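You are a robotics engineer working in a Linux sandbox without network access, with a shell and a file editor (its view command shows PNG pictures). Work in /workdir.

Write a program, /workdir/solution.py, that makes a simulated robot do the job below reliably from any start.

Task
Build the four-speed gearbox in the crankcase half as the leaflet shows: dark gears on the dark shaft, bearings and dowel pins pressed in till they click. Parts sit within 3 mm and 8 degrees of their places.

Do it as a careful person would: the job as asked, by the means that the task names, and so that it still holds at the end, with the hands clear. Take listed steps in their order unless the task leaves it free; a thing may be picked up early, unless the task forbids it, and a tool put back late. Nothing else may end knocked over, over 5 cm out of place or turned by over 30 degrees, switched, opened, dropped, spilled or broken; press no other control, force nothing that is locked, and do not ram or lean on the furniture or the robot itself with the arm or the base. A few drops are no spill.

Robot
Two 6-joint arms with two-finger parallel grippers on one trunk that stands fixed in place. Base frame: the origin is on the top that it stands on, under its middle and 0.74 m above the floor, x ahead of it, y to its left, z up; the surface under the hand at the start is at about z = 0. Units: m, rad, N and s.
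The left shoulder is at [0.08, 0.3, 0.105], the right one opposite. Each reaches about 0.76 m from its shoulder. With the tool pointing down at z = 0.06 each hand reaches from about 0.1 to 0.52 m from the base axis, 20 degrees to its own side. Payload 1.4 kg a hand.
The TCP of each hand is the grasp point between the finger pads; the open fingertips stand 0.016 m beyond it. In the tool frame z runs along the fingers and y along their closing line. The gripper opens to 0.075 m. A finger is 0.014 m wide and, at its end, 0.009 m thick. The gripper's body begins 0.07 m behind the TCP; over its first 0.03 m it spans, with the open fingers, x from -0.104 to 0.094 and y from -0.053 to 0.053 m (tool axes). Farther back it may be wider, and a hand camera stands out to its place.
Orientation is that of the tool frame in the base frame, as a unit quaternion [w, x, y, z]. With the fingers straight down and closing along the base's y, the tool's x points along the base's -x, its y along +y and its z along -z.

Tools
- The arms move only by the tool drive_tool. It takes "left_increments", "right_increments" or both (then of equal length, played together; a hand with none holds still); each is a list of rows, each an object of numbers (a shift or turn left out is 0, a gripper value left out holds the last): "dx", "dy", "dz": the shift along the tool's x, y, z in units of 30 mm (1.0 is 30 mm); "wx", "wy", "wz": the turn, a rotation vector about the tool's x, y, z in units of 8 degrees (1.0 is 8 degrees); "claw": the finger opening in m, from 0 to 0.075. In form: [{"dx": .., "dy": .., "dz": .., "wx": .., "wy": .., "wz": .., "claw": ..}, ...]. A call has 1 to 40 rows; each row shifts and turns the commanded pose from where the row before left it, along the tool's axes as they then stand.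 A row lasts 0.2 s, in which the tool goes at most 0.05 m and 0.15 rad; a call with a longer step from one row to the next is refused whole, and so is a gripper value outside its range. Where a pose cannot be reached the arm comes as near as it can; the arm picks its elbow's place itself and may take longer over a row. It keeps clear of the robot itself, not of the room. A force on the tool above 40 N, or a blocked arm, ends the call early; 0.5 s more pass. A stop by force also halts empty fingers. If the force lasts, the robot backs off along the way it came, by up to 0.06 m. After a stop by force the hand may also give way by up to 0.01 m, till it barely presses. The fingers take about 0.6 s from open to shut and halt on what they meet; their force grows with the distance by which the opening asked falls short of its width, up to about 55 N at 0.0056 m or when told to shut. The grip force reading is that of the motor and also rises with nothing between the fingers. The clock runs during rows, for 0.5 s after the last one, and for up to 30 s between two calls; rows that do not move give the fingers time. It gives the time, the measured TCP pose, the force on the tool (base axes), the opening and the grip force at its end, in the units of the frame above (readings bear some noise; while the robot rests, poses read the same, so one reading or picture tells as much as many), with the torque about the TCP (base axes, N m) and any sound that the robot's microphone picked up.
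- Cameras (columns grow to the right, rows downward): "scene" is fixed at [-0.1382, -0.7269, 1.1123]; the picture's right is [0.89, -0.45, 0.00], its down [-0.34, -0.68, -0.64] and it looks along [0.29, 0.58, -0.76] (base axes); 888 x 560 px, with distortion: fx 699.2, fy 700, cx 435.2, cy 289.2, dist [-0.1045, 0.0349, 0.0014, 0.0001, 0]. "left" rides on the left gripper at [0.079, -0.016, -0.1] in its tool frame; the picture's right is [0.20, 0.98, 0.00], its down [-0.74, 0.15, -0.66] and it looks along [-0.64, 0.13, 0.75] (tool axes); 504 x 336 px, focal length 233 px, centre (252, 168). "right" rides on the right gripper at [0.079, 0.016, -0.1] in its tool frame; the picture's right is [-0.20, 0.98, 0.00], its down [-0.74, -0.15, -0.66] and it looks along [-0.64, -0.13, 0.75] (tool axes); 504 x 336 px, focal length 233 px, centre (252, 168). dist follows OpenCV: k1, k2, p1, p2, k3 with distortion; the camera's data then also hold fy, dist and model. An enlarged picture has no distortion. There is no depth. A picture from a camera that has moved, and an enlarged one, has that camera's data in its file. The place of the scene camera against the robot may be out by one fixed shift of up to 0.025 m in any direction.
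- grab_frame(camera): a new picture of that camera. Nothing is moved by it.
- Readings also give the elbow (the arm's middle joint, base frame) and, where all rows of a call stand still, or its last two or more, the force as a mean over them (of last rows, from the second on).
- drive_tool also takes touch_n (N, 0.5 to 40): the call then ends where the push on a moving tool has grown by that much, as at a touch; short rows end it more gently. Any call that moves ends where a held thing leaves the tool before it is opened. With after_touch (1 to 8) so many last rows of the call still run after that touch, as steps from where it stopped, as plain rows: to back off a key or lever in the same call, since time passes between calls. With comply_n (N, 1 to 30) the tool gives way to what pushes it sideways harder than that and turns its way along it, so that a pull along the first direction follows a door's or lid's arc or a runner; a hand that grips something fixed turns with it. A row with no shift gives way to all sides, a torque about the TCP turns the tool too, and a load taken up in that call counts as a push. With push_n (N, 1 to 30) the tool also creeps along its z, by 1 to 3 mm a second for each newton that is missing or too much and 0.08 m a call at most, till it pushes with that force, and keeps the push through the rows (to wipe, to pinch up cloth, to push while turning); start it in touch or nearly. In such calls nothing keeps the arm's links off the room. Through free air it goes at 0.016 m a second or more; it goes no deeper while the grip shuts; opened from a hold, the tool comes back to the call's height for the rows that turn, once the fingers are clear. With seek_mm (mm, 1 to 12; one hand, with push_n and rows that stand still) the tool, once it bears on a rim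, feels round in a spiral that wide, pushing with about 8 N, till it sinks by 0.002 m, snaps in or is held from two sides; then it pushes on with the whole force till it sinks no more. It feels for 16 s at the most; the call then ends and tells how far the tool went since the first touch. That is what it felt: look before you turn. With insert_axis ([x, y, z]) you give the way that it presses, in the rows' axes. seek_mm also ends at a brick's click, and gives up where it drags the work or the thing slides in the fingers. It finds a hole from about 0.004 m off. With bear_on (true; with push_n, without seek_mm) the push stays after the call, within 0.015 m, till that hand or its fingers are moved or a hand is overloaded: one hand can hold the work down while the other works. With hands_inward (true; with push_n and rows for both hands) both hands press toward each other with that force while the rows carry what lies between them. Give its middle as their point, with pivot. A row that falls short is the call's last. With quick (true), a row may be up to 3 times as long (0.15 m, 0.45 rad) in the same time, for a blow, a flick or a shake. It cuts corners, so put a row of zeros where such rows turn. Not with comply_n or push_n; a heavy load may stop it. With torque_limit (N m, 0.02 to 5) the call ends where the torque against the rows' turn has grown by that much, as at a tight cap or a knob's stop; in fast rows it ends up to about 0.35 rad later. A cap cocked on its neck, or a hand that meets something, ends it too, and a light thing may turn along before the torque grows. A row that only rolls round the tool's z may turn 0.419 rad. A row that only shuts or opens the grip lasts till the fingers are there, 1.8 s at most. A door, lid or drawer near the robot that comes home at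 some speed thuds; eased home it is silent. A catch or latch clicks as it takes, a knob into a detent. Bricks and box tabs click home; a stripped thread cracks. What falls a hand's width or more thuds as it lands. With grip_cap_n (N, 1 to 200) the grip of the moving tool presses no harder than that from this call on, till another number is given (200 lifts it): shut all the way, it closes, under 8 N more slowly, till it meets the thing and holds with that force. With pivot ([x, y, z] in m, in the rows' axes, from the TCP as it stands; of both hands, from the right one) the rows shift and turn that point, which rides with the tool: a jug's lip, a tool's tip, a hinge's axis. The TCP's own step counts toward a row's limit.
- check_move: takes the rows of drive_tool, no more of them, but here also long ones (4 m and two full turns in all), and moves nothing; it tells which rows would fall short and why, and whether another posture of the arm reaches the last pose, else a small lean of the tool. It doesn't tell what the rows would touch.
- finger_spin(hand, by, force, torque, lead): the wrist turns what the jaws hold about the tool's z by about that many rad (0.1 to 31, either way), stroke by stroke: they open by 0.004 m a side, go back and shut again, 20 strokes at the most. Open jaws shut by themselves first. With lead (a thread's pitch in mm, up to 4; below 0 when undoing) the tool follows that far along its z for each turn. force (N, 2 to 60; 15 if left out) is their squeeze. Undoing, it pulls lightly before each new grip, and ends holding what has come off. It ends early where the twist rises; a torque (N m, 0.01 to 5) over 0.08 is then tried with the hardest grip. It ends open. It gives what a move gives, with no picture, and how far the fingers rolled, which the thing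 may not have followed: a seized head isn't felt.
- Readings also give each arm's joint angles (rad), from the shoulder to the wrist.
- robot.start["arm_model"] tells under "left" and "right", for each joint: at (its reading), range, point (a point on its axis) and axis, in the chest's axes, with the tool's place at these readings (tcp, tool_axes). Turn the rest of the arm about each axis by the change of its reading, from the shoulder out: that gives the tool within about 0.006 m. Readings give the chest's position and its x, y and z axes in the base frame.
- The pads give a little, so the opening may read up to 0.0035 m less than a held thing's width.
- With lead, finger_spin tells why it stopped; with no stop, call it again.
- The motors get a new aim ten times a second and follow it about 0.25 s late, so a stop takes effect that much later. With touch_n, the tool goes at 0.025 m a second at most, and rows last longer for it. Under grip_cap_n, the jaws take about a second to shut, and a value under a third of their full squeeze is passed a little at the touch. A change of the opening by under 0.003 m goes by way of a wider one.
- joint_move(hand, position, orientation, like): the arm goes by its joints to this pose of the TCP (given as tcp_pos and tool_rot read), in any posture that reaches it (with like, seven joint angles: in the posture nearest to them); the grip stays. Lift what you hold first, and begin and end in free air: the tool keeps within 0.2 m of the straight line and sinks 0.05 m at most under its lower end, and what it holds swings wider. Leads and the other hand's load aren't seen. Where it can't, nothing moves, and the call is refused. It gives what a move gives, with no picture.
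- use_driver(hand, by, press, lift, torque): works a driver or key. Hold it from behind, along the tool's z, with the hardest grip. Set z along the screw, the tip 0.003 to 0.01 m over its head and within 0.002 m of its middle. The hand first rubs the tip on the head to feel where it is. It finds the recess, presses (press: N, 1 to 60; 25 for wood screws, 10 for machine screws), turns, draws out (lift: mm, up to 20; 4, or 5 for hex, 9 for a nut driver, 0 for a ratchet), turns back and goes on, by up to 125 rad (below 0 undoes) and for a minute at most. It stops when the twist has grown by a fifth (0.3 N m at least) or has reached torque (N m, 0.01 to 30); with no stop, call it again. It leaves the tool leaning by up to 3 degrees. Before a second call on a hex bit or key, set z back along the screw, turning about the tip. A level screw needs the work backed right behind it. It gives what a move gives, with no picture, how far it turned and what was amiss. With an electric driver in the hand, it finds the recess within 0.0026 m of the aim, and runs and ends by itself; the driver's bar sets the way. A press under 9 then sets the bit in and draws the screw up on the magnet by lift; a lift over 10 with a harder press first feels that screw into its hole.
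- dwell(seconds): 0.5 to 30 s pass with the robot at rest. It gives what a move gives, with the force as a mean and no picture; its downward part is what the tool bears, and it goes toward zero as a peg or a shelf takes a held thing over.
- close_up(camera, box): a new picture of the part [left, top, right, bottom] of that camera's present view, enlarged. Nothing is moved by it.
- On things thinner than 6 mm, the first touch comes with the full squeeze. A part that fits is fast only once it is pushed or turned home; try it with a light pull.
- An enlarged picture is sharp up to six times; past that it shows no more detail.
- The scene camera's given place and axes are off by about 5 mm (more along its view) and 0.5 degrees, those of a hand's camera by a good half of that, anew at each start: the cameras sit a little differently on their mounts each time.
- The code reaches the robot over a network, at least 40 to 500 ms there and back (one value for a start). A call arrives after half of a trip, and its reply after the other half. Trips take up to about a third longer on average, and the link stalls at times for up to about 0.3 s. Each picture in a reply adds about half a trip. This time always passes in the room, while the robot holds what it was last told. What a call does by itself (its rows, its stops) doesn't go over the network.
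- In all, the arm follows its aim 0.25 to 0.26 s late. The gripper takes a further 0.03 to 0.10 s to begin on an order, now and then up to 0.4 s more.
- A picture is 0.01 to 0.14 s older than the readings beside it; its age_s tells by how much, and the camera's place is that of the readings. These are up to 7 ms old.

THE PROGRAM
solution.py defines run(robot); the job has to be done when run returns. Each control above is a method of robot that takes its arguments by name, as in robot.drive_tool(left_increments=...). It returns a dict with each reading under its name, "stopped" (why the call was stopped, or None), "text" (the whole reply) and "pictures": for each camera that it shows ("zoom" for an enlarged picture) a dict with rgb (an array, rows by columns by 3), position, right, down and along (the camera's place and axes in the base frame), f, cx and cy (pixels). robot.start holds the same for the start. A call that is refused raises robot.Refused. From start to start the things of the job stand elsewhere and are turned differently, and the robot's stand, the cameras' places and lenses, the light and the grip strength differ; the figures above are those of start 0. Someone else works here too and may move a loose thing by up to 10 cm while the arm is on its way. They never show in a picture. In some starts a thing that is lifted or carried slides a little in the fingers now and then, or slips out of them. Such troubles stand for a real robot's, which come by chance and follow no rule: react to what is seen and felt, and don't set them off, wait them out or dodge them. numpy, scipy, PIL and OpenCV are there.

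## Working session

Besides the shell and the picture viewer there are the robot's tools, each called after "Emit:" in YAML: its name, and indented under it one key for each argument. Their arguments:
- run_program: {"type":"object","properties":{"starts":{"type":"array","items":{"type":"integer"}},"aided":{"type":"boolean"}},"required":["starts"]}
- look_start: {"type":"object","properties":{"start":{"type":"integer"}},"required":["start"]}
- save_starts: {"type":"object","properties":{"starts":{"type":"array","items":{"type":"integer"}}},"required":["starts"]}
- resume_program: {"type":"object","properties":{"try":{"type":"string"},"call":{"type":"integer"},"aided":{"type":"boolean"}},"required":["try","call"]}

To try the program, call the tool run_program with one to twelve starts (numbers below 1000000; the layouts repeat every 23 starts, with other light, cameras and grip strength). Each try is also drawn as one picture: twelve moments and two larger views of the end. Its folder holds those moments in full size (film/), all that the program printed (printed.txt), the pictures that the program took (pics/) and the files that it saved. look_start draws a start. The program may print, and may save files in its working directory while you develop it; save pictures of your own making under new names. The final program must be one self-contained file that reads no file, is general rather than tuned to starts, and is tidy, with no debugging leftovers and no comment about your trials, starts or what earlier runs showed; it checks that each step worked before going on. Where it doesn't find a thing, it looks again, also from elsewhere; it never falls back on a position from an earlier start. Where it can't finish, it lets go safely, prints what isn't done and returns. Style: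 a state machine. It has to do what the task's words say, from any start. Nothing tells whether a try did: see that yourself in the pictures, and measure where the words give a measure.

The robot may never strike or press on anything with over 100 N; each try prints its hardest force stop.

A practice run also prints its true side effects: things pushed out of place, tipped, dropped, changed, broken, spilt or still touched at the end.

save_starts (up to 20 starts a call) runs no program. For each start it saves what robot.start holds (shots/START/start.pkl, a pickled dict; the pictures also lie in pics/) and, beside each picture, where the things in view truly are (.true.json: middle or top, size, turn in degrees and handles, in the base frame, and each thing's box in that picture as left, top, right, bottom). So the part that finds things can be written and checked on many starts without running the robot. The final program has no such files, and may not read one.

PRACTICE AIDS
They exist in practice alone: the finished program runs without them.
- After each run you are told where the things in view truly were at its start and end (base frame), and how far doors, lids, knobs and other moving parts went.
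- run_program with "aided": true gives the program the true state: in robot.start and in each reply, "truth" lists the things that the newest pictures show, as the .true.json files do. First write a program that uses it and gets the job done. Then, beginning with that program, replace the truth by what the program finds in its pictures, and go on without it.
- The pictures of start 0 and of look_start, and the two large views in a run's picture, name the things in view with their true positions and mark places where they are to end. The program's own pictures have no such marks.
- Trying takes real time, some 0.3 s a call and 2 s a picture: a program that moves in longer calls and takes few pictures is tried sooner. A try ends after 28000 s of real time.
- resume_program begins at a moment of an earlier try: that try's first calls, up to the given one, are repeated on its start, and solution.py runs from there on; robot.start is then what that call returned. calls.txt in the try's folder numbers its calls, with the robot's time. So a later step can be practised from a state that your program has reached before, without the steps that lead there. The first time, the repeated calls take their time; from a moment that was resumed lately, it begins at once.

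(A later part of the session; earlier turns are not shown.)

Emit:
run_program:
  starts: [0,1,2,3,4,5,6,7,8,9,10,11]
  aided: true

```text
start 0: the program ran to its end; ended at 1528 s after 829 calls; force stops 0; side effects: none; picture: runs/014_start0/film.png
truly, at the start (base frame, m): dark main shaft middle [0.454, -0.117, 0.054], turned -103.0 degrees; bright counter shaft middle [0.442, -0.17, 0.054], turned -103.0 degrees; shift drum middle [0.491, 0.189, 0.041], turned 25.0 degrees; kick starter shaft middle [0.128, -0.043, 0.055], turned -97.0 degrees; white-ringed bright gear middle [0.428, 0.307, 0.008], turned 132.0 degrees; red-ringed bright gear middle [0.2, 0.047, 0.008], turned -175.0 degrees; red-ringed dark gear middle [0.488, 0.405, 0.008], turned -76.0 degrees; yellow-ringed bright gear middle [0.221, 0.172, 0.008], turned -97.0 degrees; yellow-ringed dark gear middle [0.314, 0.418, 0.008], turned 12.0 degrees; blue-ringed bright gear middle [0.218, 0.43, 0.008], turned -145.0 degrees; blue-ringed dark gear middle [0.232, 0.308, 0.008], turned -35.0 degrees; spacer ring middle [0.245, -0.255, 0.005], turned 31.0 degrees; bronze bush middle [0.127, -0.142, 0.007], turned 177.0 degrees; spacer ring middle [0.175, -0.056, 0.005], turned 90.0 degrees; bronze bush middle [0.198, -0.154, 0.007], turned -169.0 degrees; shaft bearing middle [0.252, -0.108, 0.005], turned -18.0 degrees
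truly, at the end (base frame, m): dark main shaft middle [0.36, 0.142, 0.074], turned -80.0 degrees; bright counter shaft middle [0.36, 0.102, 0.074], turned -54.0 degrees; shift drum middle [0.408, 0.13, 0.067], turned 37.0 degrees; kick starter shaft middle [0.36, 0.055, 0.081], turned -30.0 degrees; white-ringed bright gear middle [0.36, 0.102, 0.043], turned 84.0 degrees; red-ringed bright gear middle [0.36, 0.102, 0.058], turned 161.0 degrees; red-ringed dark gear middle [0.36, 0.142, 0.058], turned -172.0 degrees; yellow-ringed bright gear middle [0.36, 0.101, 0.073], turned -169.0 degrees; yellow-ringed dark gear middle [0.36, 0.142, 0.073], turned -95.0 degrees; blue-ringed bright gear middle [0.36, 0.101, 0.088], turned 84.0 degrees; blue-ringed dark gear middle [0.36, 0.142, 0.088], turned -160.0 degrees; spacer ring middle [0.36, 0.101, 0.1], turned 21.0 degrees; bronze bush middle [0.359, 0.101, 0.112], turned -159.0 degrees; spacer ring middle [0.36, 0.142, 0.1], turned 79.0 degrees; bronze bush middle [0.36, 0.142, 0.112], turned -157.0 degrees; dowel pin middle [0.33, 0.192, 0.052], turned 147.0 degrees
left 0 t 1528.3 real 2886

start 1: the program ran to its end; ended at 1952 s after 1058 calls; force stops 0; side effects: none; picture: runs/014_start1/film.png
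truly, at the start (base frame, m): dark main shaft middle [0.485, -0.074, 0.054], turned -112.0 degrees; bright counter shaft middle [0.465, -0.126, 0.054], turned -112.0 degrees; shift drum middle [0.226, 0.084, 0.041], turned -86.0 degrees; kick starter shaft middle [0.138, -0.091, 0.055], turned -135.0 degrees; white-ringed bright gear middle [0.395, 0.299, 0.008], turned -147.0 degrees; red-ringed bright gear middle [0.498, 0.478, 0.008], turned 92.0 degrees; red-ringed dark gear middle [0.251, 0.311, 0.008], turned 134.0 degrees; yellow-ringed bright gear middle [0.181, 0.154, 0.008], turned -161.0 degrees; yellow-ringed dark gear middle [0.264, -0.1, 0.008], turned 136.0 degrees; blue-ringed bright gear middle [0.5, 0.199, 0.008], turned 113.0 degrees; blue-ringed dark gear middle [0.3, 0.437, 0.008], turned -5.0 degrees; spacer ring middle [0.327, -0.067, 0.005], turned -90.0 degrees; bronze bush middle [0.224, -0.182, 0.007], turned -63.0 degrees; bronze bush middle [0.152, -0.012, 0.007], turned -109.0 degrees; shaft bearing middle [0.148, -0.187, 0.005], turned 75.0 degrees; dowel pin middle [0.386, -0.341, 0.011], turned 147.0 degrees
truly, at the end (base frame, m): dark main shaft middle [0.36, 0.142, 0.074], turned -86.0 degrees; bright counter shaft middle [0.36, 0.102, 0.074], turned -64.0 degrees; shift drum middle [0.408, 0.13, 0.067], turned -14.0 degrees; kick starter shaft middle [0.354, 0.056, 0.081], turned -39.0 degrees; white-ringed bright gear middle [0.36, 0.102, 0.043], turned 176.0 degrees; red-ringed bright gear middle [0.36, 0.102, 0.058], turned -3.0 degrees; red-ringed dark gear middle [0.36, 0.142, 0.058], turned -164.0 degrees; yellow-ringed bright gear middle [0.36, 0.102, 0.073], turned -97.0 degrees; yellow-ringed dark gear middle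 [0.36, 0.142, 0.073], turned 127.0 degrees; blue-ringed bright gear middle [0.36, 0.103, 0.088], turned 40.0 degrees; blue-ringed dark gear middle [0.36, 0.142, 0.088], turned -117.0 degrees; spacer ring middle [0.36, 0.142, 0.1], turned -99.0 degrees; bronze bush middle [0.36, 0.103, 0.112], turned -74.0 degrees; spacer ring middle [0.36, 0.103, 0.1], turned -60.0 degrees; bronze bush middle [0.36, 0.142, 0.112], turned -97.0 degrees; shaft bearing middle [0.36, 0.142, 0.031], turned 0.0 degrees
left 0 t 1952.1 real 3607

start 2: the program ran to its end; ended at 1350 s after 818 calls; force stops 0; side effects: none; picture: runs/014_start2/film.png
truly, at the start (base frame, m): dark main shaft middle [0.444, -0.455, 0.054], turned -88.0 degrees; bright counter shaft middle [0.446, -0.51, 0.054], turned -88.0 degrees; shift drum middle [0.219, -0.521, 0.041], turned 49.0 degrees; kick starter shaft middle [0.385, -0.704, 0.055], turned 8.0 degrees; white-ringed bright gear middle [0.167, -0.051, 0.008], turned -150.0 degrees; red-ringed bright gear middle [0.298, 0.084, 0.008], turned 122.0 degrees; red-ringed dark gear middle [0.389, -0.103, 0.008], turned 167.0 degrees; yellow-ringed bright gear middle [0.458, -0.095, 0.008], turned -120.0 degrees; yellow-ringed dark gear middle [0.326, -0.073, 0.008], turned -33.0 degrees; blue-ringed bright gear middle [0.222, -0.275, 0.008], turned 25.0 degrees; blue-ringed dark gear middle [0.213, -0.151, 0.008], turned 86.0 degrees; spacer ring middle [0.266, -0.34, 0.005], turned 173.0 degrees; bronze bush middle [0.234, -0.425, 0.007], turned -176.0 degrees; spacer ring middle [0.535, -0.679, 0.005], turned -105.0 degrees; bronze bush middle [0.126, -0.424, 0.007], turned 70.0 degrees; shaft bearing middle [0.246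, -0.211, 0.005], turned 117.0 degrees
truly, at the end (base frame, m): dark main shaft middle [0.36, -0.258, 0.074], turned -101.0 degrees; bright counter shaft middle [0.36, -0.298, 0.074], turned -73.0 degrees; shift drum middle [0.408, -0.27, 0.067], turned 108.0 degrees; kick starter shaft middle [0.36, -0.345, 0.081], turned 71.0 degrees; white-ringed bright gear middle [0.36, -0.298, 0.043], turned 100.0 degrees; red-ringed bright gear middle [0.36, -0.298, 0.058], turned 134.0 degrees; red-ringed dark gear middle [0.36, -0.258, 0.058], turned 141.0 degrees; yellow-ringed bright gear middle [0.36, -0.297, 0.073], turned 180.0 degrees; yellow-ringed dark gear middle [0.36, -0.258, 0.073], turned -10.0 degrees; blue-ringed bright gear middle [0.359, -0.297, 0.088], turned 180.0 degrees; blue-ringed dark gear middle [0.36, -0.257, 0.088], turned 115.0 degrees; spacer ring middle [0.36, -0.258, 0.1], turned -128.0 degrees; bronze bush middle [0.36, -0.257, 0.112], turned -103.0 degrees; spacer ring middle [0.359, -0.297, 0.1], turned -43.0 degrees; bronze bush middle [0.359, -0.297, 0.112], turned -39.0 degrees; dowel pin middle [0.41, -0.366, 0.052], turned 35.0 degrees
left 0 t 1349.6 real 2753

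start 3: the program ran to its end; ended at 1329 s after 688 calls; force stops 0; side effects: none; picture: runs/014_start3/film.png
truly, at the start (base frame, m): dark main shaft middle [0.447, -0.456, 0.054], turned -91.0 degrees; bright counter shaft middle [0.446, -0.511, 0.054], turned -91.0 degrees; shift drum middle [0.532, -0.582, 0.041], turned -163.0 degrees; kick starter shaft middle [0.421, -0.714, 0.055], turned -151.0 degrees; white-ringed bright gear middle [0.34, -0.053, 0.008], turned 3.0 degrees; red-ringed bright gear middle [0.311, 0.073, 0.008], turned 146.0 degrees; red-ringed dark gear middle [0.508, -0.198, 0.008], turned -34.0 degrees; yellow-ringed bright gear middle [0.434, 0.004, 0.008], turned 169.0 degrees; yellow-ringed dark gear middle [0.257, -0.274, 0.008], turned -81.0 degrees; blue-ringed bright gear middle [0.124, -0.103, 0.008], turned 108.0 degrees; blue-ringed dark gear middle [0.482, -0.122, 0.008], turned -46.0 degrees; spacer ring middle [0.165, -0.442, 0.005], turned -140.0 degrees; bronze bush middle [0.212, -0.622, 0.007], turned -41.0 degrees; spacer ring middle [0.225, -0.351, 0.005], turned 143.0 degrees; bronze bush middle [0.304, -0.667, 0.007], turned -136.0 degrees; shaft bearing middle [0.281, -0.143, 0.005], turned -40.0 degrees
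truly, at the end (base frame, m): dark main shaft middle [0.36, -0.257, 0.074], turned -115.0 degrees; bright counter shaft middle [0.36, -0.298, 0.074], turned -79.0 degrees; shift drum middle [0.408, -0.27, 0.067], turned -127.0 degrees; kick starter shaft middle [0.36, -0.345, 0.081], turned -90.0 degrees; white-ringed bright gear middle [0.36, -0.298, 0.043], turned -93.0 degrees; red-ringed bright gear middle [0.36, -0.298, 0.058], turned 170.0 degrees; red-ringed dark gear middle [0.36, -0.257, 0.058], turned -45.0 degrees; yellow-ringed bright gear middle [0.36, -0.298, 0.073], turned 49.0 degrees; yellow-ringed dark gear middle [0.36, -0.258, 0.073], turned -117.0 degrees; blue-ringed bright gear middle [0.36, -0.297, 0.088], turned -49.0 degrees; blue-ringed dark gear middle [0.36, -0.257, 0.088], turned 2.0 degrees; spacer ring middle [0.36, -0.257, 0.1], turned 16.0 degrees; bronze bush middle [0.36, -0.257, 0.112], turned 78.0 degrees; spacer ring middle [0.36, -0.297, 0.1], turned -73.0 degrees; bronze bush middle [0.36, -0.297, 0.112], turned -3.0 degrees; shaft bearing middle [0.36, -0.258, 0.031], turned 164.0 degrees
left 1 t 1329.1 real 2652

start 4: the program ran to its end; ended at 1876 s after 984 calls; force stops 1, the hardest at 43 N; side effects: none; picture: runs/014_start4/film.png
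truly, at the start (base frame, m): dark main shaft middle [0.476, -0.053, 0.054], turned -89.0 degrees; bright counter shaft middle [0.477, -0.108, 0.054], turned -89.0 degrees; shift drum middle [0.119, -0.101, 0.041], turned -146.0 degrees; kick starter shaft middle [0.581, -0.193, 0.055], turned -110.0 degrees; white-ringed bright gear middle [0.409, 0.305, 0.008], turned -2.0 degrees; red-ringed bright gear middle [0.217, 0.245, 0.008], turned -157.0 degrees; red-ringed dark gear middle [0.329, 0.335, 0.008], turned 62.0 degrees; yellow-ringed bright gear middle [0.236, 0.368, 0.008], turned 105.0 degrees; yellow-ringed dark gear middle [0.292, -0.043, 0.008], turned 16.0 degrees; blue-ringed bright gear middle [0.411, 0.454, 0.008], turned -55.0 degrees; blue-ringed dark gear middle [0.409, 0.382, 0.008], turned 68.0 degrees; spacer ring middle [0.203, 0.022, 0.005], turned -148.0 degrees; bronze bush middle [0.376, -0.137, 0.007], turned 28.0 degrees; spacer ring middle [0.21, -0.195, 0.005], turned 159.0 degrees; bronze bush middle [0.663, -0.238, 0.007], turned -107.0 degrees; shaft bearing middle [0.224, 0.153, 0.005], turned 92.0 degrees
truly, at the end (base frame, m): dark main shaft middle [0.36, 0.142, 0.074], turned -83.0 degrees; bright counter shaft middle [0.36, 0.101, 0.074], turned -53.0 degrees; shift drum middle [0.408, 0.13, 0.067], turned -54.0 degrees; kick starter shaft middle [0.354, 0.055, 0.081], turned -26.0 degrees; white-ringed bright gear middle [0.36, 0.101, 0.043], turned 1.0 degrees; red-ringed bright gear middle [0.36, 0.101, 0.058], turned -85.0 degrees; red-ringed dark gear middle [0.36, 0.143, 0.058], turned -23.0 degrees; yellow-ringed bright gear middle [0.36, 0.101, 0.073], turned -27.0 degrees; yellow-ringed dark gear middle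 [0.36, 0.142, 0.073], turned 19.0 degrees; blue-ringed bright gear middle [0.36, 0.101, 0.088], turned -162.0 degrees; blue-ringed dark gear middle [0.36, 0.142, 0.088], turned -71.0 degrees; spacer ring middle [0.36, 0.142, 0.1], turned -170.0 degrees; bronze bush middle [0.36, 0.142, 0.112], turned 2.0 degrees; spacer ring middle [0.36, 0.101, 0.1], turned 167.0 degrees; bronze bush middle [0.36, 0.102, 0.112], turned -34.0 degrees; dowel pin middle [0.33, 0.192, 0.052], turned -32.0 degrees
left 0 t 1875.9 real 3719

start 5: the program ran to its end; ended at 1880 s after 887 calls; force stops 0; side effects: none; picture: runs/014_start5/film.png
truly, at the start (base frame, m): dark main shaft middle [0.462, -0.058, 0.054], turned -90.0 degrees; bright counter shaft middle [0.462, -0.113, 0.054], turned -90.0 degrees; shift drum middle [0.553, -0.156, 0.041], turned -18.0 degrees; kick starter shaft middle [0.253, -0.145, 0.055], turned -15.0 degrees; white-ringed bright gear middle [0.125, 0.083, 0.008], turned 61.0 degrees; red-ringed bright gear middle [0.357, 0.317, 0.008], turned 164.0 degrees; red-ringed dark gear middle [0.425, 0.276, 0.008], turned -65.0 degrees; yellow-ringed bright gear middle [0.464, 0.359, 0.008], turned -138.0 degrees; yellow-ringed dark gear middle [0.286, 0.433, 0.008], turned -50.0 degrees; blue-ringed bright gear middle [0.224, 0.12, 0.008], turned 33.0 degrees; spacer ring middle [0.498, -0.294, 0.005], turned 58.0 degrees; bronze bush middle [0.256, -0.004, 0.007], turned -62.0 degrees; spacer ring middle [0.313, -0.052, 0.005], turned 97.0 degrees; bronze bush middle [0.2, -0.181, 0.007], turned 77.0 degrees; shaft bearing middle [0.172, -0.254, 0.005], turned -63.0 degrees; dowel pin middle [0.35, -0.177, 0.011], turned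 165.0 degrees
truly, at the end (base frame, m): dark main shaft middle [0.36, 0.142, 0.074], turned -65.0 degrees; bright counter shaft middle [0.36, 0.102, 0.074], turned -42.0 degrees; shift drum middle [0.553, -0.156, 0.041], turned -18.0 degrees; kick starter shaft middle [0.36, 0.055, 0.081], turned -166.0 degrees; white-ringed bright gear middle [0.36, 0.102, 0.043], turned 100.0 degrees; red-ringed bright gear middle [0.36, 0.102, 0.058], turned 80.0 degrees; red-ringed dark gear middle [0.36, 0.142, 0.058], turned -149.0 degrees; yellow-ringed bright gear middle [0.36, 0.102, 0.073], turned 126.0 degrees; yellow-ringed dark gear middle [0.36, 0.142, 0.073], turned -158.0 degrees; blue-ringed bright gear middle [0.224, 0.12, 0.008], turned 33.0 degrees; bronze bush middle [0.256, -0.004, 0.007], turned -62.0 degrees; spacer ring middle [0.313, -0.052, 0.005], turned 97.0 degrees; bronze bush middle [0.193, -0.17, 0.007], turned 90.0 degrees; dowel pin middle [0.35, -0.177, 0.011], turned 165.0 degrees; shaft bearing middle [0.36, 0.142, 0.031], turned 32.0 degrees; cush bush middle [0.26, 0.61, 0.012], turned -90.0 degrees
left 9 t 1880.1 real 3571

start 6: the program ran to its end; ended at 1095 s after 674 calls; force stops 0; side effects: none; picture: runs/014_start6/film.png
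truly, at the start (base frame, m): dark main shaft middle [0.44, -0.457, 0.054], turned -87.0 degrees; bright counter shaft middle [0.443, -0.512, 0.054], turned -87.0 degrees; shift drum middle [0.218, -0.504, 0.041], turned -122.0 degrees; kick starter shaft middle [0.498, -0.393, 0.055], turned -1.0 degrees; white-ringed bright gear middle [0.27, 0.008, 0.008], turned -116.0 degrees; red-ringed bright gear middle [0.178, -0.188, 0.008], turned 48.0 degrees; red-ringed dark gear middle [0.488, 0.045, 0.008], turned 6.0 degrees; yellow-ringed bright gear middle [0.412, -0.107, 0.008], turned -120.0 degrees; yellow-ringed dark gear middle [0.253, -0.192, 0.008], turned -33.0 degrees; blue-ringed bright gear middle [0.47, -0.02, 0.008], turned -164.0 degrees; blue-ringed dark gear middle [0.215, -0.085, 0.008], turned 112.0 degrees; spacer ring middle [0.208, -0.67, 0.005], turned -19.0 degrees; bronze bush middle [0.172, -0.566, 0.007], turned -86.0 degrees; spacer ring middle [0.274, -0.727, 0.005], turned 121.0 degrees; bronze bush middle [0.302, -0.629, 0.007], turned 113.0 degrees; shaft bearing middle [0.252, -0.396, 0.005], turned 76.0 degrees
truly, at the end (base frame, m): dark main shaft middle [0.36, -0.258, 0.074], turned -87.0 degrees; bright counter shaft middle [0.36, -0.299, 0.074], turned -74.0 degrees; shift drum middle [0.408, -0.27, 0.067], turned -62.0 degrees; kick starter shaft middle [0.36, -0.345, 0.081], turned 47.0 degrees; white-ringed bright gear middle [0.36, -0.299, 0.043], turned 136.0 degrees; red-ringed bright gear middle [0.36, -0.298, 0.058], turned 107.0 degrees; red-ringed dark gear middle [0.36, -0.258, 0.058], turned -78.0 degrees; yellow-ringed bright gear middle [0.36, -0.299, 0.073], turned -83.0 degrees; yellow-ringed dark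 gear middle [0.36, -0.258, 0.073], turned 51.0 degrees; blue-ringed bright gear middle [0.36, -0.299, 0.088], turned 88.0 degrees; blue-ringed dark gear middle [0.36, -0.258, 0.088], turned 124.0 degrees; spacer ring middle [0.36, -0.258, 0.1], turned 101.0 degrees; bronze bush middle [0.36, -0.258, 0.112], turned 74.0 degrees; spacer ring middle [0.36, -0.299, 0.1], turned -95.0 degrees; bronze bush middle [0.36, -0.299, 0.112], turned -123.0 degrees; shaft bearing middle [0.36, -0.258, 0.031], turned -9.0 degrees
left 0 t 1094.6 real 2266

start 7: the program ran to its end; ended at 1280 s after 640 calls; force stops 0; side effects: none; picture: runs/014_start7/film.png
truly, at the start (base frame, m): dark main shaft middle [0.462, -0.458, 0.054], turned -90.0 degrees; bright counter shaft middle [0.462, -0.513, 0.054], turned -90.0 degrees; shift drum middle [0.472, -0.379, 0.041], turned -15.0 degrees; kick starter shaft middle [0.139, -0.613, 0.055], turned -47.0 degrees; white-ringed bright gear middle [0.27, 0.042, 0.008], turned 114.0 degrees; red-ringed bright gear middle [0.206, -0.048, 0.008], turned -9.0 degrees; red-ringed dark gear middle [0.361, 0.006, 0.008], turned 85.0 degrees; yellow-ringed bright gear middle [0.496, -0.188, 0.008], turned 117.0 degrees; yellow-ringed dark gear middle [0.5, -0.301, 0.008], turned 127.0 degrees; blue-ringed bright gear middle [0.573, -0.014, 0.008], turned 35.0 degrees; blue-ringed dark gear middle [0.354, -0.084, 0.008], turned -117.0 degrees; spacer ring middle [0.363, -0.513, 0.005], turned -11.0 degrees; bronze bush middle [0.239, -0.44, 0.007], turned -45.0 degrees; spacer ring middle [0.551, -0.636, 0.005], turned -71.0 degrees; bronze bush middle [0.23, -0.57, 0.007], turned -5.0 degrees; shaft bearing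 middle [0.228, -0.148, 0.005], turned 15.0 degrees
truly, at the end (base frame, m): dark main shaft middle [0.36, -0.257, 0.074], turned -114.0 degrees; bright counter shaft middle [0.36, -0.299, 0.074], turned -77.0 degrees; shift drum middle [0.408, -0.27, 0.067], turned 32.0 degrees; kick starter shaft middle [0.36, -0.345, 0.081], turned 50.0 degrees; white-ringed bright gear middle [0.36, -0.298, 0.043], turned 6.0 degrees; red-ringed bright gear middle [0.36, -0.299, 0.058], turned 3.0 degrees; red-ringed dark gear middle [0.36, -0.258, 0.058], turned 96.0 degrees; yellow-ringed bright gear middle [0.36, -0.299, 0.073], turned 45.0 degrees; yellow-ringed dark gear middle [0.36, -0.257, 0.073], turned -162.0 degrees; blue-ringed bright gear middle [0.36, -0.299, 0.088], turned -50.0 degrees; blue-ringed dark gear middle [0.36, -0.258, 0.088], turned -80.0 degrees; spacer ring middle [0.36, -0.257, 0.1], turned 49.0 degrees; bronze bush middle [0.36, -0.299, 0.112], turned 95.0 degrees; spacer ring middle [0.36, -0.299, 0.1], turned -107.0 degrees; bronze bush middle [0.36, -0.257, 0.112], turned 115.0 degrees; shaft bearing middle [0.36, -0.258, 0.031], turned -105.0 degrees
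left 1 t 1279.4 real 2549

start 8: the program ran to its end; ended at 614 s after 271 calls; force stops 0; side effects: none; picture: runs/014_start8/film.png
truly, at the start (base frame, m): dark main shaft middle [0.469, -0.449, 0.054], turned -92.0 degrees; bright counter shaft middle [0.467, -0.504, 0.054], turned -92.0 degrees; shift drum middle [0.323, -0.708, 0.041], turned 63.0 degrees; kick starter shaft middle [0.165, -0.553, 0.055], turned -16.0 degrees; white-ringed bright gear middle [0.448, -0.057, 0.008], turned 139.0 degrees; red-ringed bright gear middle [0.277, -0.072, 0.008], turned 170.0 degrees; red-ringed dark gear middle [0.488, -0.142, 0.008], turned 145.0 degrees; yellow-ringed bright gear middle [0.269, -0.172, 0.008], turned -23.0 degrees; yellow-ringed dark gear middle [0.498, -0.274, 0.008], turned 107.0 degrees; blue-ringed bright gear middle [0.368, 0.108, 0.008], turned -57.0 degrees; blue-ringed dark gear middle [0.125, -0.122, 0.008], turned 121.0 degrees; spacer ring middle [0.488, -0.383, 0.005], turned -9.0 degrees; bronze bush middle [0.246, -0.48, 0.007], turned 108.0 degrees; spacer ring middle [0.314, -0.529, 0.005], turned -65.0 degrees; bronze bush middle [0.272, -0.583, 0.007], turned 98.0 degrees; shaft bearing middle [0.241, -0.672, 0.005], turned 31.0 degrees
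truly, at the end (base frame, m): dark main shaft middle [0.36, -0.258, 0.074], turned -92.0 degrees; bright counter shaft middle [0.409, -0.491, 0.023], turned -102.0 degrees; shift drum middle [0.323, -0.708, 0.041], turned 63.0 degrees; kick starter shaft middle [0.165, -0.553, 0.055], turned -16.0 degrees; white-ringed bright gear middle [0.448, -0.057, 0.008], turned 139.0 degrees; red-ringed bright gear middle [0.277, -0.072, 0.008], turned 170.0 degrees; red-ringed dark gear middle [0.488, -0.142, 0.008], turned 145.0 degrees; yellow-ringed bright gear middle [0.269, -0.172, 0.008], turned -23.0 degrees; yellow-ringed dark gear middle [0.498, -0.274, 0.008], turned 107.0 degrees; blue-ringed bright gear middle [0.368, 0.108, 0.008], turned -57.0 degrees; blue-ringed dark gear middle [0.125, -0.122, 0.008], turned 121.0 degrees; spacer ring middle [0.488, -0.383, 0.005], turned -9.0 degrees; bronze bush middle [0.246, -0.48, 0.007], turned 108.0 degrees; spacer ring middle [0.314, -0.529, 0.005], turned -65.0 degrees; bronze bush middle [0.272, -0.583, 0.007], turned 98.0 degrees; shaft bearing middle [0.36, -0.258, 0.031], turned 32.0 degrees
left 16 t 614.1 real 1485

start 9: the program ran to its end; ended at 1568 s after 476 calls; force stops 0; side effects: none; picture: runs/014_start9/film.png
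truly, at the start (base frame, m): dark main shaft middle [0.441, -0.055, 0.054], turned -89.0 degrees; bright counter shaft middle [0.442, -0.11, 0.054], turned -89.0 degrees; shift drum middle [0.186, -0.139, 0.041], turned 171.0 degrees; kick starter shaft middle [0.537, -0.2, 0.055], turned -41.0 degrees; white-ringed bright gear middle [0.306, 0.292, 0.008], turned 63.0 degrees; red-ringed bright gear middle [0.501, 0.145, 0.008], turned 89.0 degrees; red-ringed dark gear middle [0.147, 0.339, 0.008], turned 73.0 degrees; yellow-ringed bright gear middle [0.104, 0.153, 0.008], turned -10.0 degrees; yellow-ringed dark gear middle [0.242, 0.062, 0.008], turned -59.0 degrees; blue-ringed bright gear middle [0.407, 0.431, 0.008], turned 70.0 degrees; blue-ringed dark gear middle [0.274, 0.408, 0.008], turned 112.0 degrees; spacer ring middle [0.476, 0.023, 0.005], turned -74.0 degrees; bronze bush middle [0.237, -0.09, 0.007], turned 84.0 degrees; bronze bush middle [0.224, -0.297, 0.007], turned 84.0 degrees; shaft bearing middle [0.196, 0.243, 0.005], turned 113.0 degrees; dowel pin middle [0.347, -0.218, 0.011], turned -13.0 degrees
truly, at the end (base frame, m): dark main shaft middle [0.392, 0.11, 0.051], turned -79.0 degrees; bright counter shaft middle [0.441, -0.11, 0.054], turned -89.0 degrees; kick starter shaft middle [0.537, -0.2, 0.055], turned -41.0 degrees; white-ringed bright gear middle [0.306, 0.292, 0.008], turned 63.0 degrees; red-ringed bright gear middle [0.501, 0.145, 0.008], turned 89.0 degrees; red-ringed dark gear middle [0.147, 0.339, 0.008], turned 73.0 degrees; yellow-ringed bright gear middle [0.104, 0.153, 0.008], turned -10.0 degrees; yellow-ringed dark gear middle [0.242, 0.062, 0.008], turned -59.0 degrees; blue-ringed bright gear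 middle [0.407, 0.431, 0.008], turned 70.0 degrees; blue-ringed dark gear middle [0.274, 0.408, 0.008], turned 112.0 degrees; spacer ring middle [0.476, 0.023, 0.005], turned -74.0 degrees; spacer ring middle [0.32, -0.101, 0.005], turned -50.0 degrees; bronze bush middle [0.224, -0.297, 0.007], turned 84.0 degrees; shaft bearing middle [0.36, 0.142, 0.031], turned 30.0 degrees; dowel pin middle [0.347, -0.218, 0.011], turned -13.0 degrees; shaft bearing middle [0.36, 0.102, 0.031], turned -126.0 degrees
left 16 t 1567.9 real 3117

start 10: the program ran to its end; ended at 1255 s after 684 calls; force stops 0; side effects: none; picture: runs/014_start10/film.png
truly, at the start (base frame, m): dark main shaft middle [0.465, -0.47, 0.054], turned -90.0 degrees; bright counter shaft middle [0.465, -0.525, 0.054], turned -90.0 degrees; shift drum middle [0.291, -0.457, 0.041], turned -150.0 degrees; kick starter shaft middle [0.494, -0.388, 0.055], turned -145.0 degrees; white-ringed bright gear middle [0.353, -0.04, 0.008], turned -95.0 degrees; red-ringed bright gear middle [0.586, 0.092, 0.008], turned -93.0 degrees; red-ringed dark gear middle [0.413, -0.141, 0.008], turned -75.0 degrees; yellow-ringed bright gear middle [0.189, -0.145, 0.008], turned 38.0 degrees; yellow-ringed dark gear middle [0.179, -0.073, 0.008], turned -6.0 degrees; blue-ringed bright gear middle [0.511, 0.005, 0.008], turned 65.0 degrees; blue-ringed dark gear middle [0.48, 0.077, 0.008], turned -7.0 degrees; spacer ring middle [0.17, -0.429, 0.005], turned 60.0 degrees; bronze bush middle [0.279, -0.547, 0.007], turned -163.0 degrees; spacer ring middle [0.25, -0.4, 0.005], turned -176.0 degrees; bronze bush middle [0.614, -0.594, 0.007], turned 106.0 degrees; shaft bearing middle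 [0.243, -0.349, 0.005], turned 51.0 degrees
truly, at the end (base frame, m): dark main shaft middle [0.36, -0.258, 0.074], turned -90.0 degrees; bright counter shaft middle [0.36, -0.297, 0.074], turned -78.0 degrees; shift drum middle [0.408, -0.27, 0.067], turned -102.0 degrees; kick starter shaft middle [0.36, -0.345, 0.081], turned -97.0 degrees; white-ringed bright gear middle [0.36, -0.298, 0.043], turned 168.0 degrees; red-ringed bright gear middle [0.36, -0.298, 0.058], turned -118.0 degrees; red-ringed dark gear middle [0.36, -0.257, 0.058], turned -39.0 degrees; yellow-ringed bright gear middle [0.36, -0.297, 0.073], turned -82.0 degrees; yellow-ringed dark gear middle [0.36, -0.257, 0.073], turned 6.0 degrees; blue-ringed bright gear middle [0.361, -0.297, 0.088], turned -55.0 degrees; blue-ringed dark gear middle [0.36, -0.257, 0.088], turned 28.0 degrees; spacer ring middle [0.36, -0.258, 0.1], turned -143.0 degrees; bronze bush middle [0.36, -0.257, 0.112], turned -44.0 degrees; spacer ring middle [0.361, -0.297, 0.1], turned -115.0 degrees; bronze bush middle [0.361, -0.297, 0.112], turned -155.0 degrees; shaft bearing middle [0.36, -0.258, 0.031], turned 51.0 degrees
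left 1 t 1254.5 real 2522

start 11: the program ran to its end; ended at 490 s after 159 calls; force stops 0; side effects: none; picture: runs/014_start11/film.png
truly, at the start (base frame, m): dark main shaft middle [0.468, -0.546, 0.054], turned -87.0 degrees; bright counter shaft middle [0.471, -0.601, 0.054], turned -87.0 degrees; shift drum middle [0.446, -0.79, 0.041], turned -90.0 degrees; kick starter shaft middle [0.289, -0.75, 0.055], turned -115.0 degrees; white-ringed bright gear middle [0.361, -0.011, 0.008], turned -104.0 degrees; red-ringed bright gear middle [0.502, -0.333, 0.008], turned 76.0 degrees; red-ringed dark gear middle [0.322, -0.194, 0.008], turned -136.0 degrees; yellow-ringed bright gear middle [0.489, -0.147, 0.008], turned -12.0 degrees; yellow-ringed dark gear middle [0.137, -0.177, 0.008], turned -63.0 degrees; blue-ringed bright gear middle [0.279, -0.118, 0.008], turned 69.0 degrees; blue-ringed dark gear middle [0.216, -0.272, 0.008], turned 99.0 degrees; spacer ring middle [0.165, -0.646, 0.005], turned 74.0 degrees; bronze bush middle [0.36, -0.645, 0.007], turned -31.0 degrees; spacer ring middle [0.283, -0.821, 0.005], turned -97.0 degrees; bronze bush middle [0.361, -0.57, 0.007], turned -39.0 degrees; shaft bearing middle [0.178, -0.397, 0.005], turned 153.0 degrees
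truly, at the end (base frame, m): dark main shaft middle [0.468, -0.546, 0.054], turned -87.0 degrees; bright counter shaft middle [0.471, -0.601, 0.054], turned -87.0 degrees; shift drum middle [0.446, -0.79, 0.041], turned -90.0 degrees; kick starter shaft middle [0.289, -0.75, 0.055], turned -115.0 degrees; white-ringed bright gear middle [0.361, -0.011, 0.008], turned -104.0 degrees; red-ringed bright gear middle [0.502, -0.333, 0.008], turned 76.0 degrees; red-ringed dark gear middle [0.322, -0.194, 0.008], turned -136.0 degrees; yellow-ringed bright gear middle [0.489, -0.147, 0.008], turned -12.0 degrees; yellow-ringed dark gear middle [0.137, -0.177, 0.008], turned -63.0 degrees; blue-ringed bright gear middle [0.279, -0.118, 0.008], turned 69.0 degrees; blue-ringed dark gear middle [0.216, -0.272, 0.008], turned 99.0 degrees; spacer ring middle [0.165, -0.646, 0.005], turned 74.0 degrees; bronze bush middle [0.36, -0.645, 0.007], turned -31.0 degrees; spacer ring middle [0.283, -0.821, 0.005], turned -97.0 degrees; bronze bush middle [0.361, -0.57, 0.007], turned -39.0 degrees; shaft bearing middle [0.36, -0.358, 0.031], turned 152.0 degrees
left 18 t 490.1 real 1210
```

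```bash
cd /workdir && ls && wc -l src/*.py && ls runs | tail -20 && cat dev/ins.py
```

```text
__pycache__
dev
pics
runs
shots
solution.py
src
src_old
start0
    99 src/a_geometry.py
   121 src/b_shapes.py
   229 src/c_vision.py
   223 src/d_parts.py
   348 src/e_arm.py
   181 src/f_planner.py
   163 src/g_choice.py
   190 src/h_search.py
   146 src/i_hand.py
   500 src/j_job.py
  2200 total
011_start1
012_start0
012_start1
012_start2
012_start3
012_start4
012_start6
013_start2
014_start0
014_start1
014_start10
014_start11
014_start2
014_start3
014_start4
014_start5
014_start6
014_start7
014_start8
014_start9
import sys,re,glob
for r in sorted(glob.glob(f'/workdir/runs/{sys.argv[1]}*')):
    print(r.split('/')[-1]);st=None;out=''
    for l in open(r+'/log.txt'):
        l=re.sub(r'\[ ','[',re.sub(' +',' ',l.strip()));w=l.split(' ')
        if len(w)<3: continue
        if w[2].isupper() and w[2] not in('TEXT','EXC','TEST','REACH'): st=w[2]
        if w[2]=='CHOOSE':
            if out: print(out)
            out=w[0]+' '+' '.join(w[3:]).replace("'",'').replace(' gear','')
        if w[2]=='plan': out+=' '+w[3][0]+(' RELAY' if 'relay' in l else '')+(' LYING' if 'LYING' in l else '')+' c%s t%s'%(re.search(r'cost (\S+)',l).group(1).split('.')[0],re.search(r'tilt (\S+)',l).group(1).split('.')[0])
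        if w[2]=='hold' and 'short' in l: out+=' s'+re.search(r'short (\S+)',l).group(1).split('.')[0]
        if w[2] in('SEARCH','PRESS','RETIRE','SET_DOWN','INSPECT','STRAIGHTEN','REACH'): out+=' '+w[2]
        if w[2]=='askew': out+=' '+' '.join(w[3:])
        if st=='ENTER' and w[2]=='lower' and 'aim -' in l: out+=' '+re.search(r'\[.*?\]',l).group(0)+'F%.0f'%float(l.split('F')[1].strip().strip('[]').split()[-1])
        if st=='INSERT' and w[2]=='height': out+=' h'+w[3]
        if w[2]=='bear' and 'True' in l: out+=' click'+w[3]
        if w[2]=='EXC': out+=f' EXC@{w[0]}:'+st+l.split('(',1)[1][:50]
        if st=='CHECK' and w[2]=='truth': out+=' T'+re.search(r'tilt (\S+)',l).group(1)+re.search(r'z (\[.*?\])',l).group(1).replace('.','')
    print(out)
```

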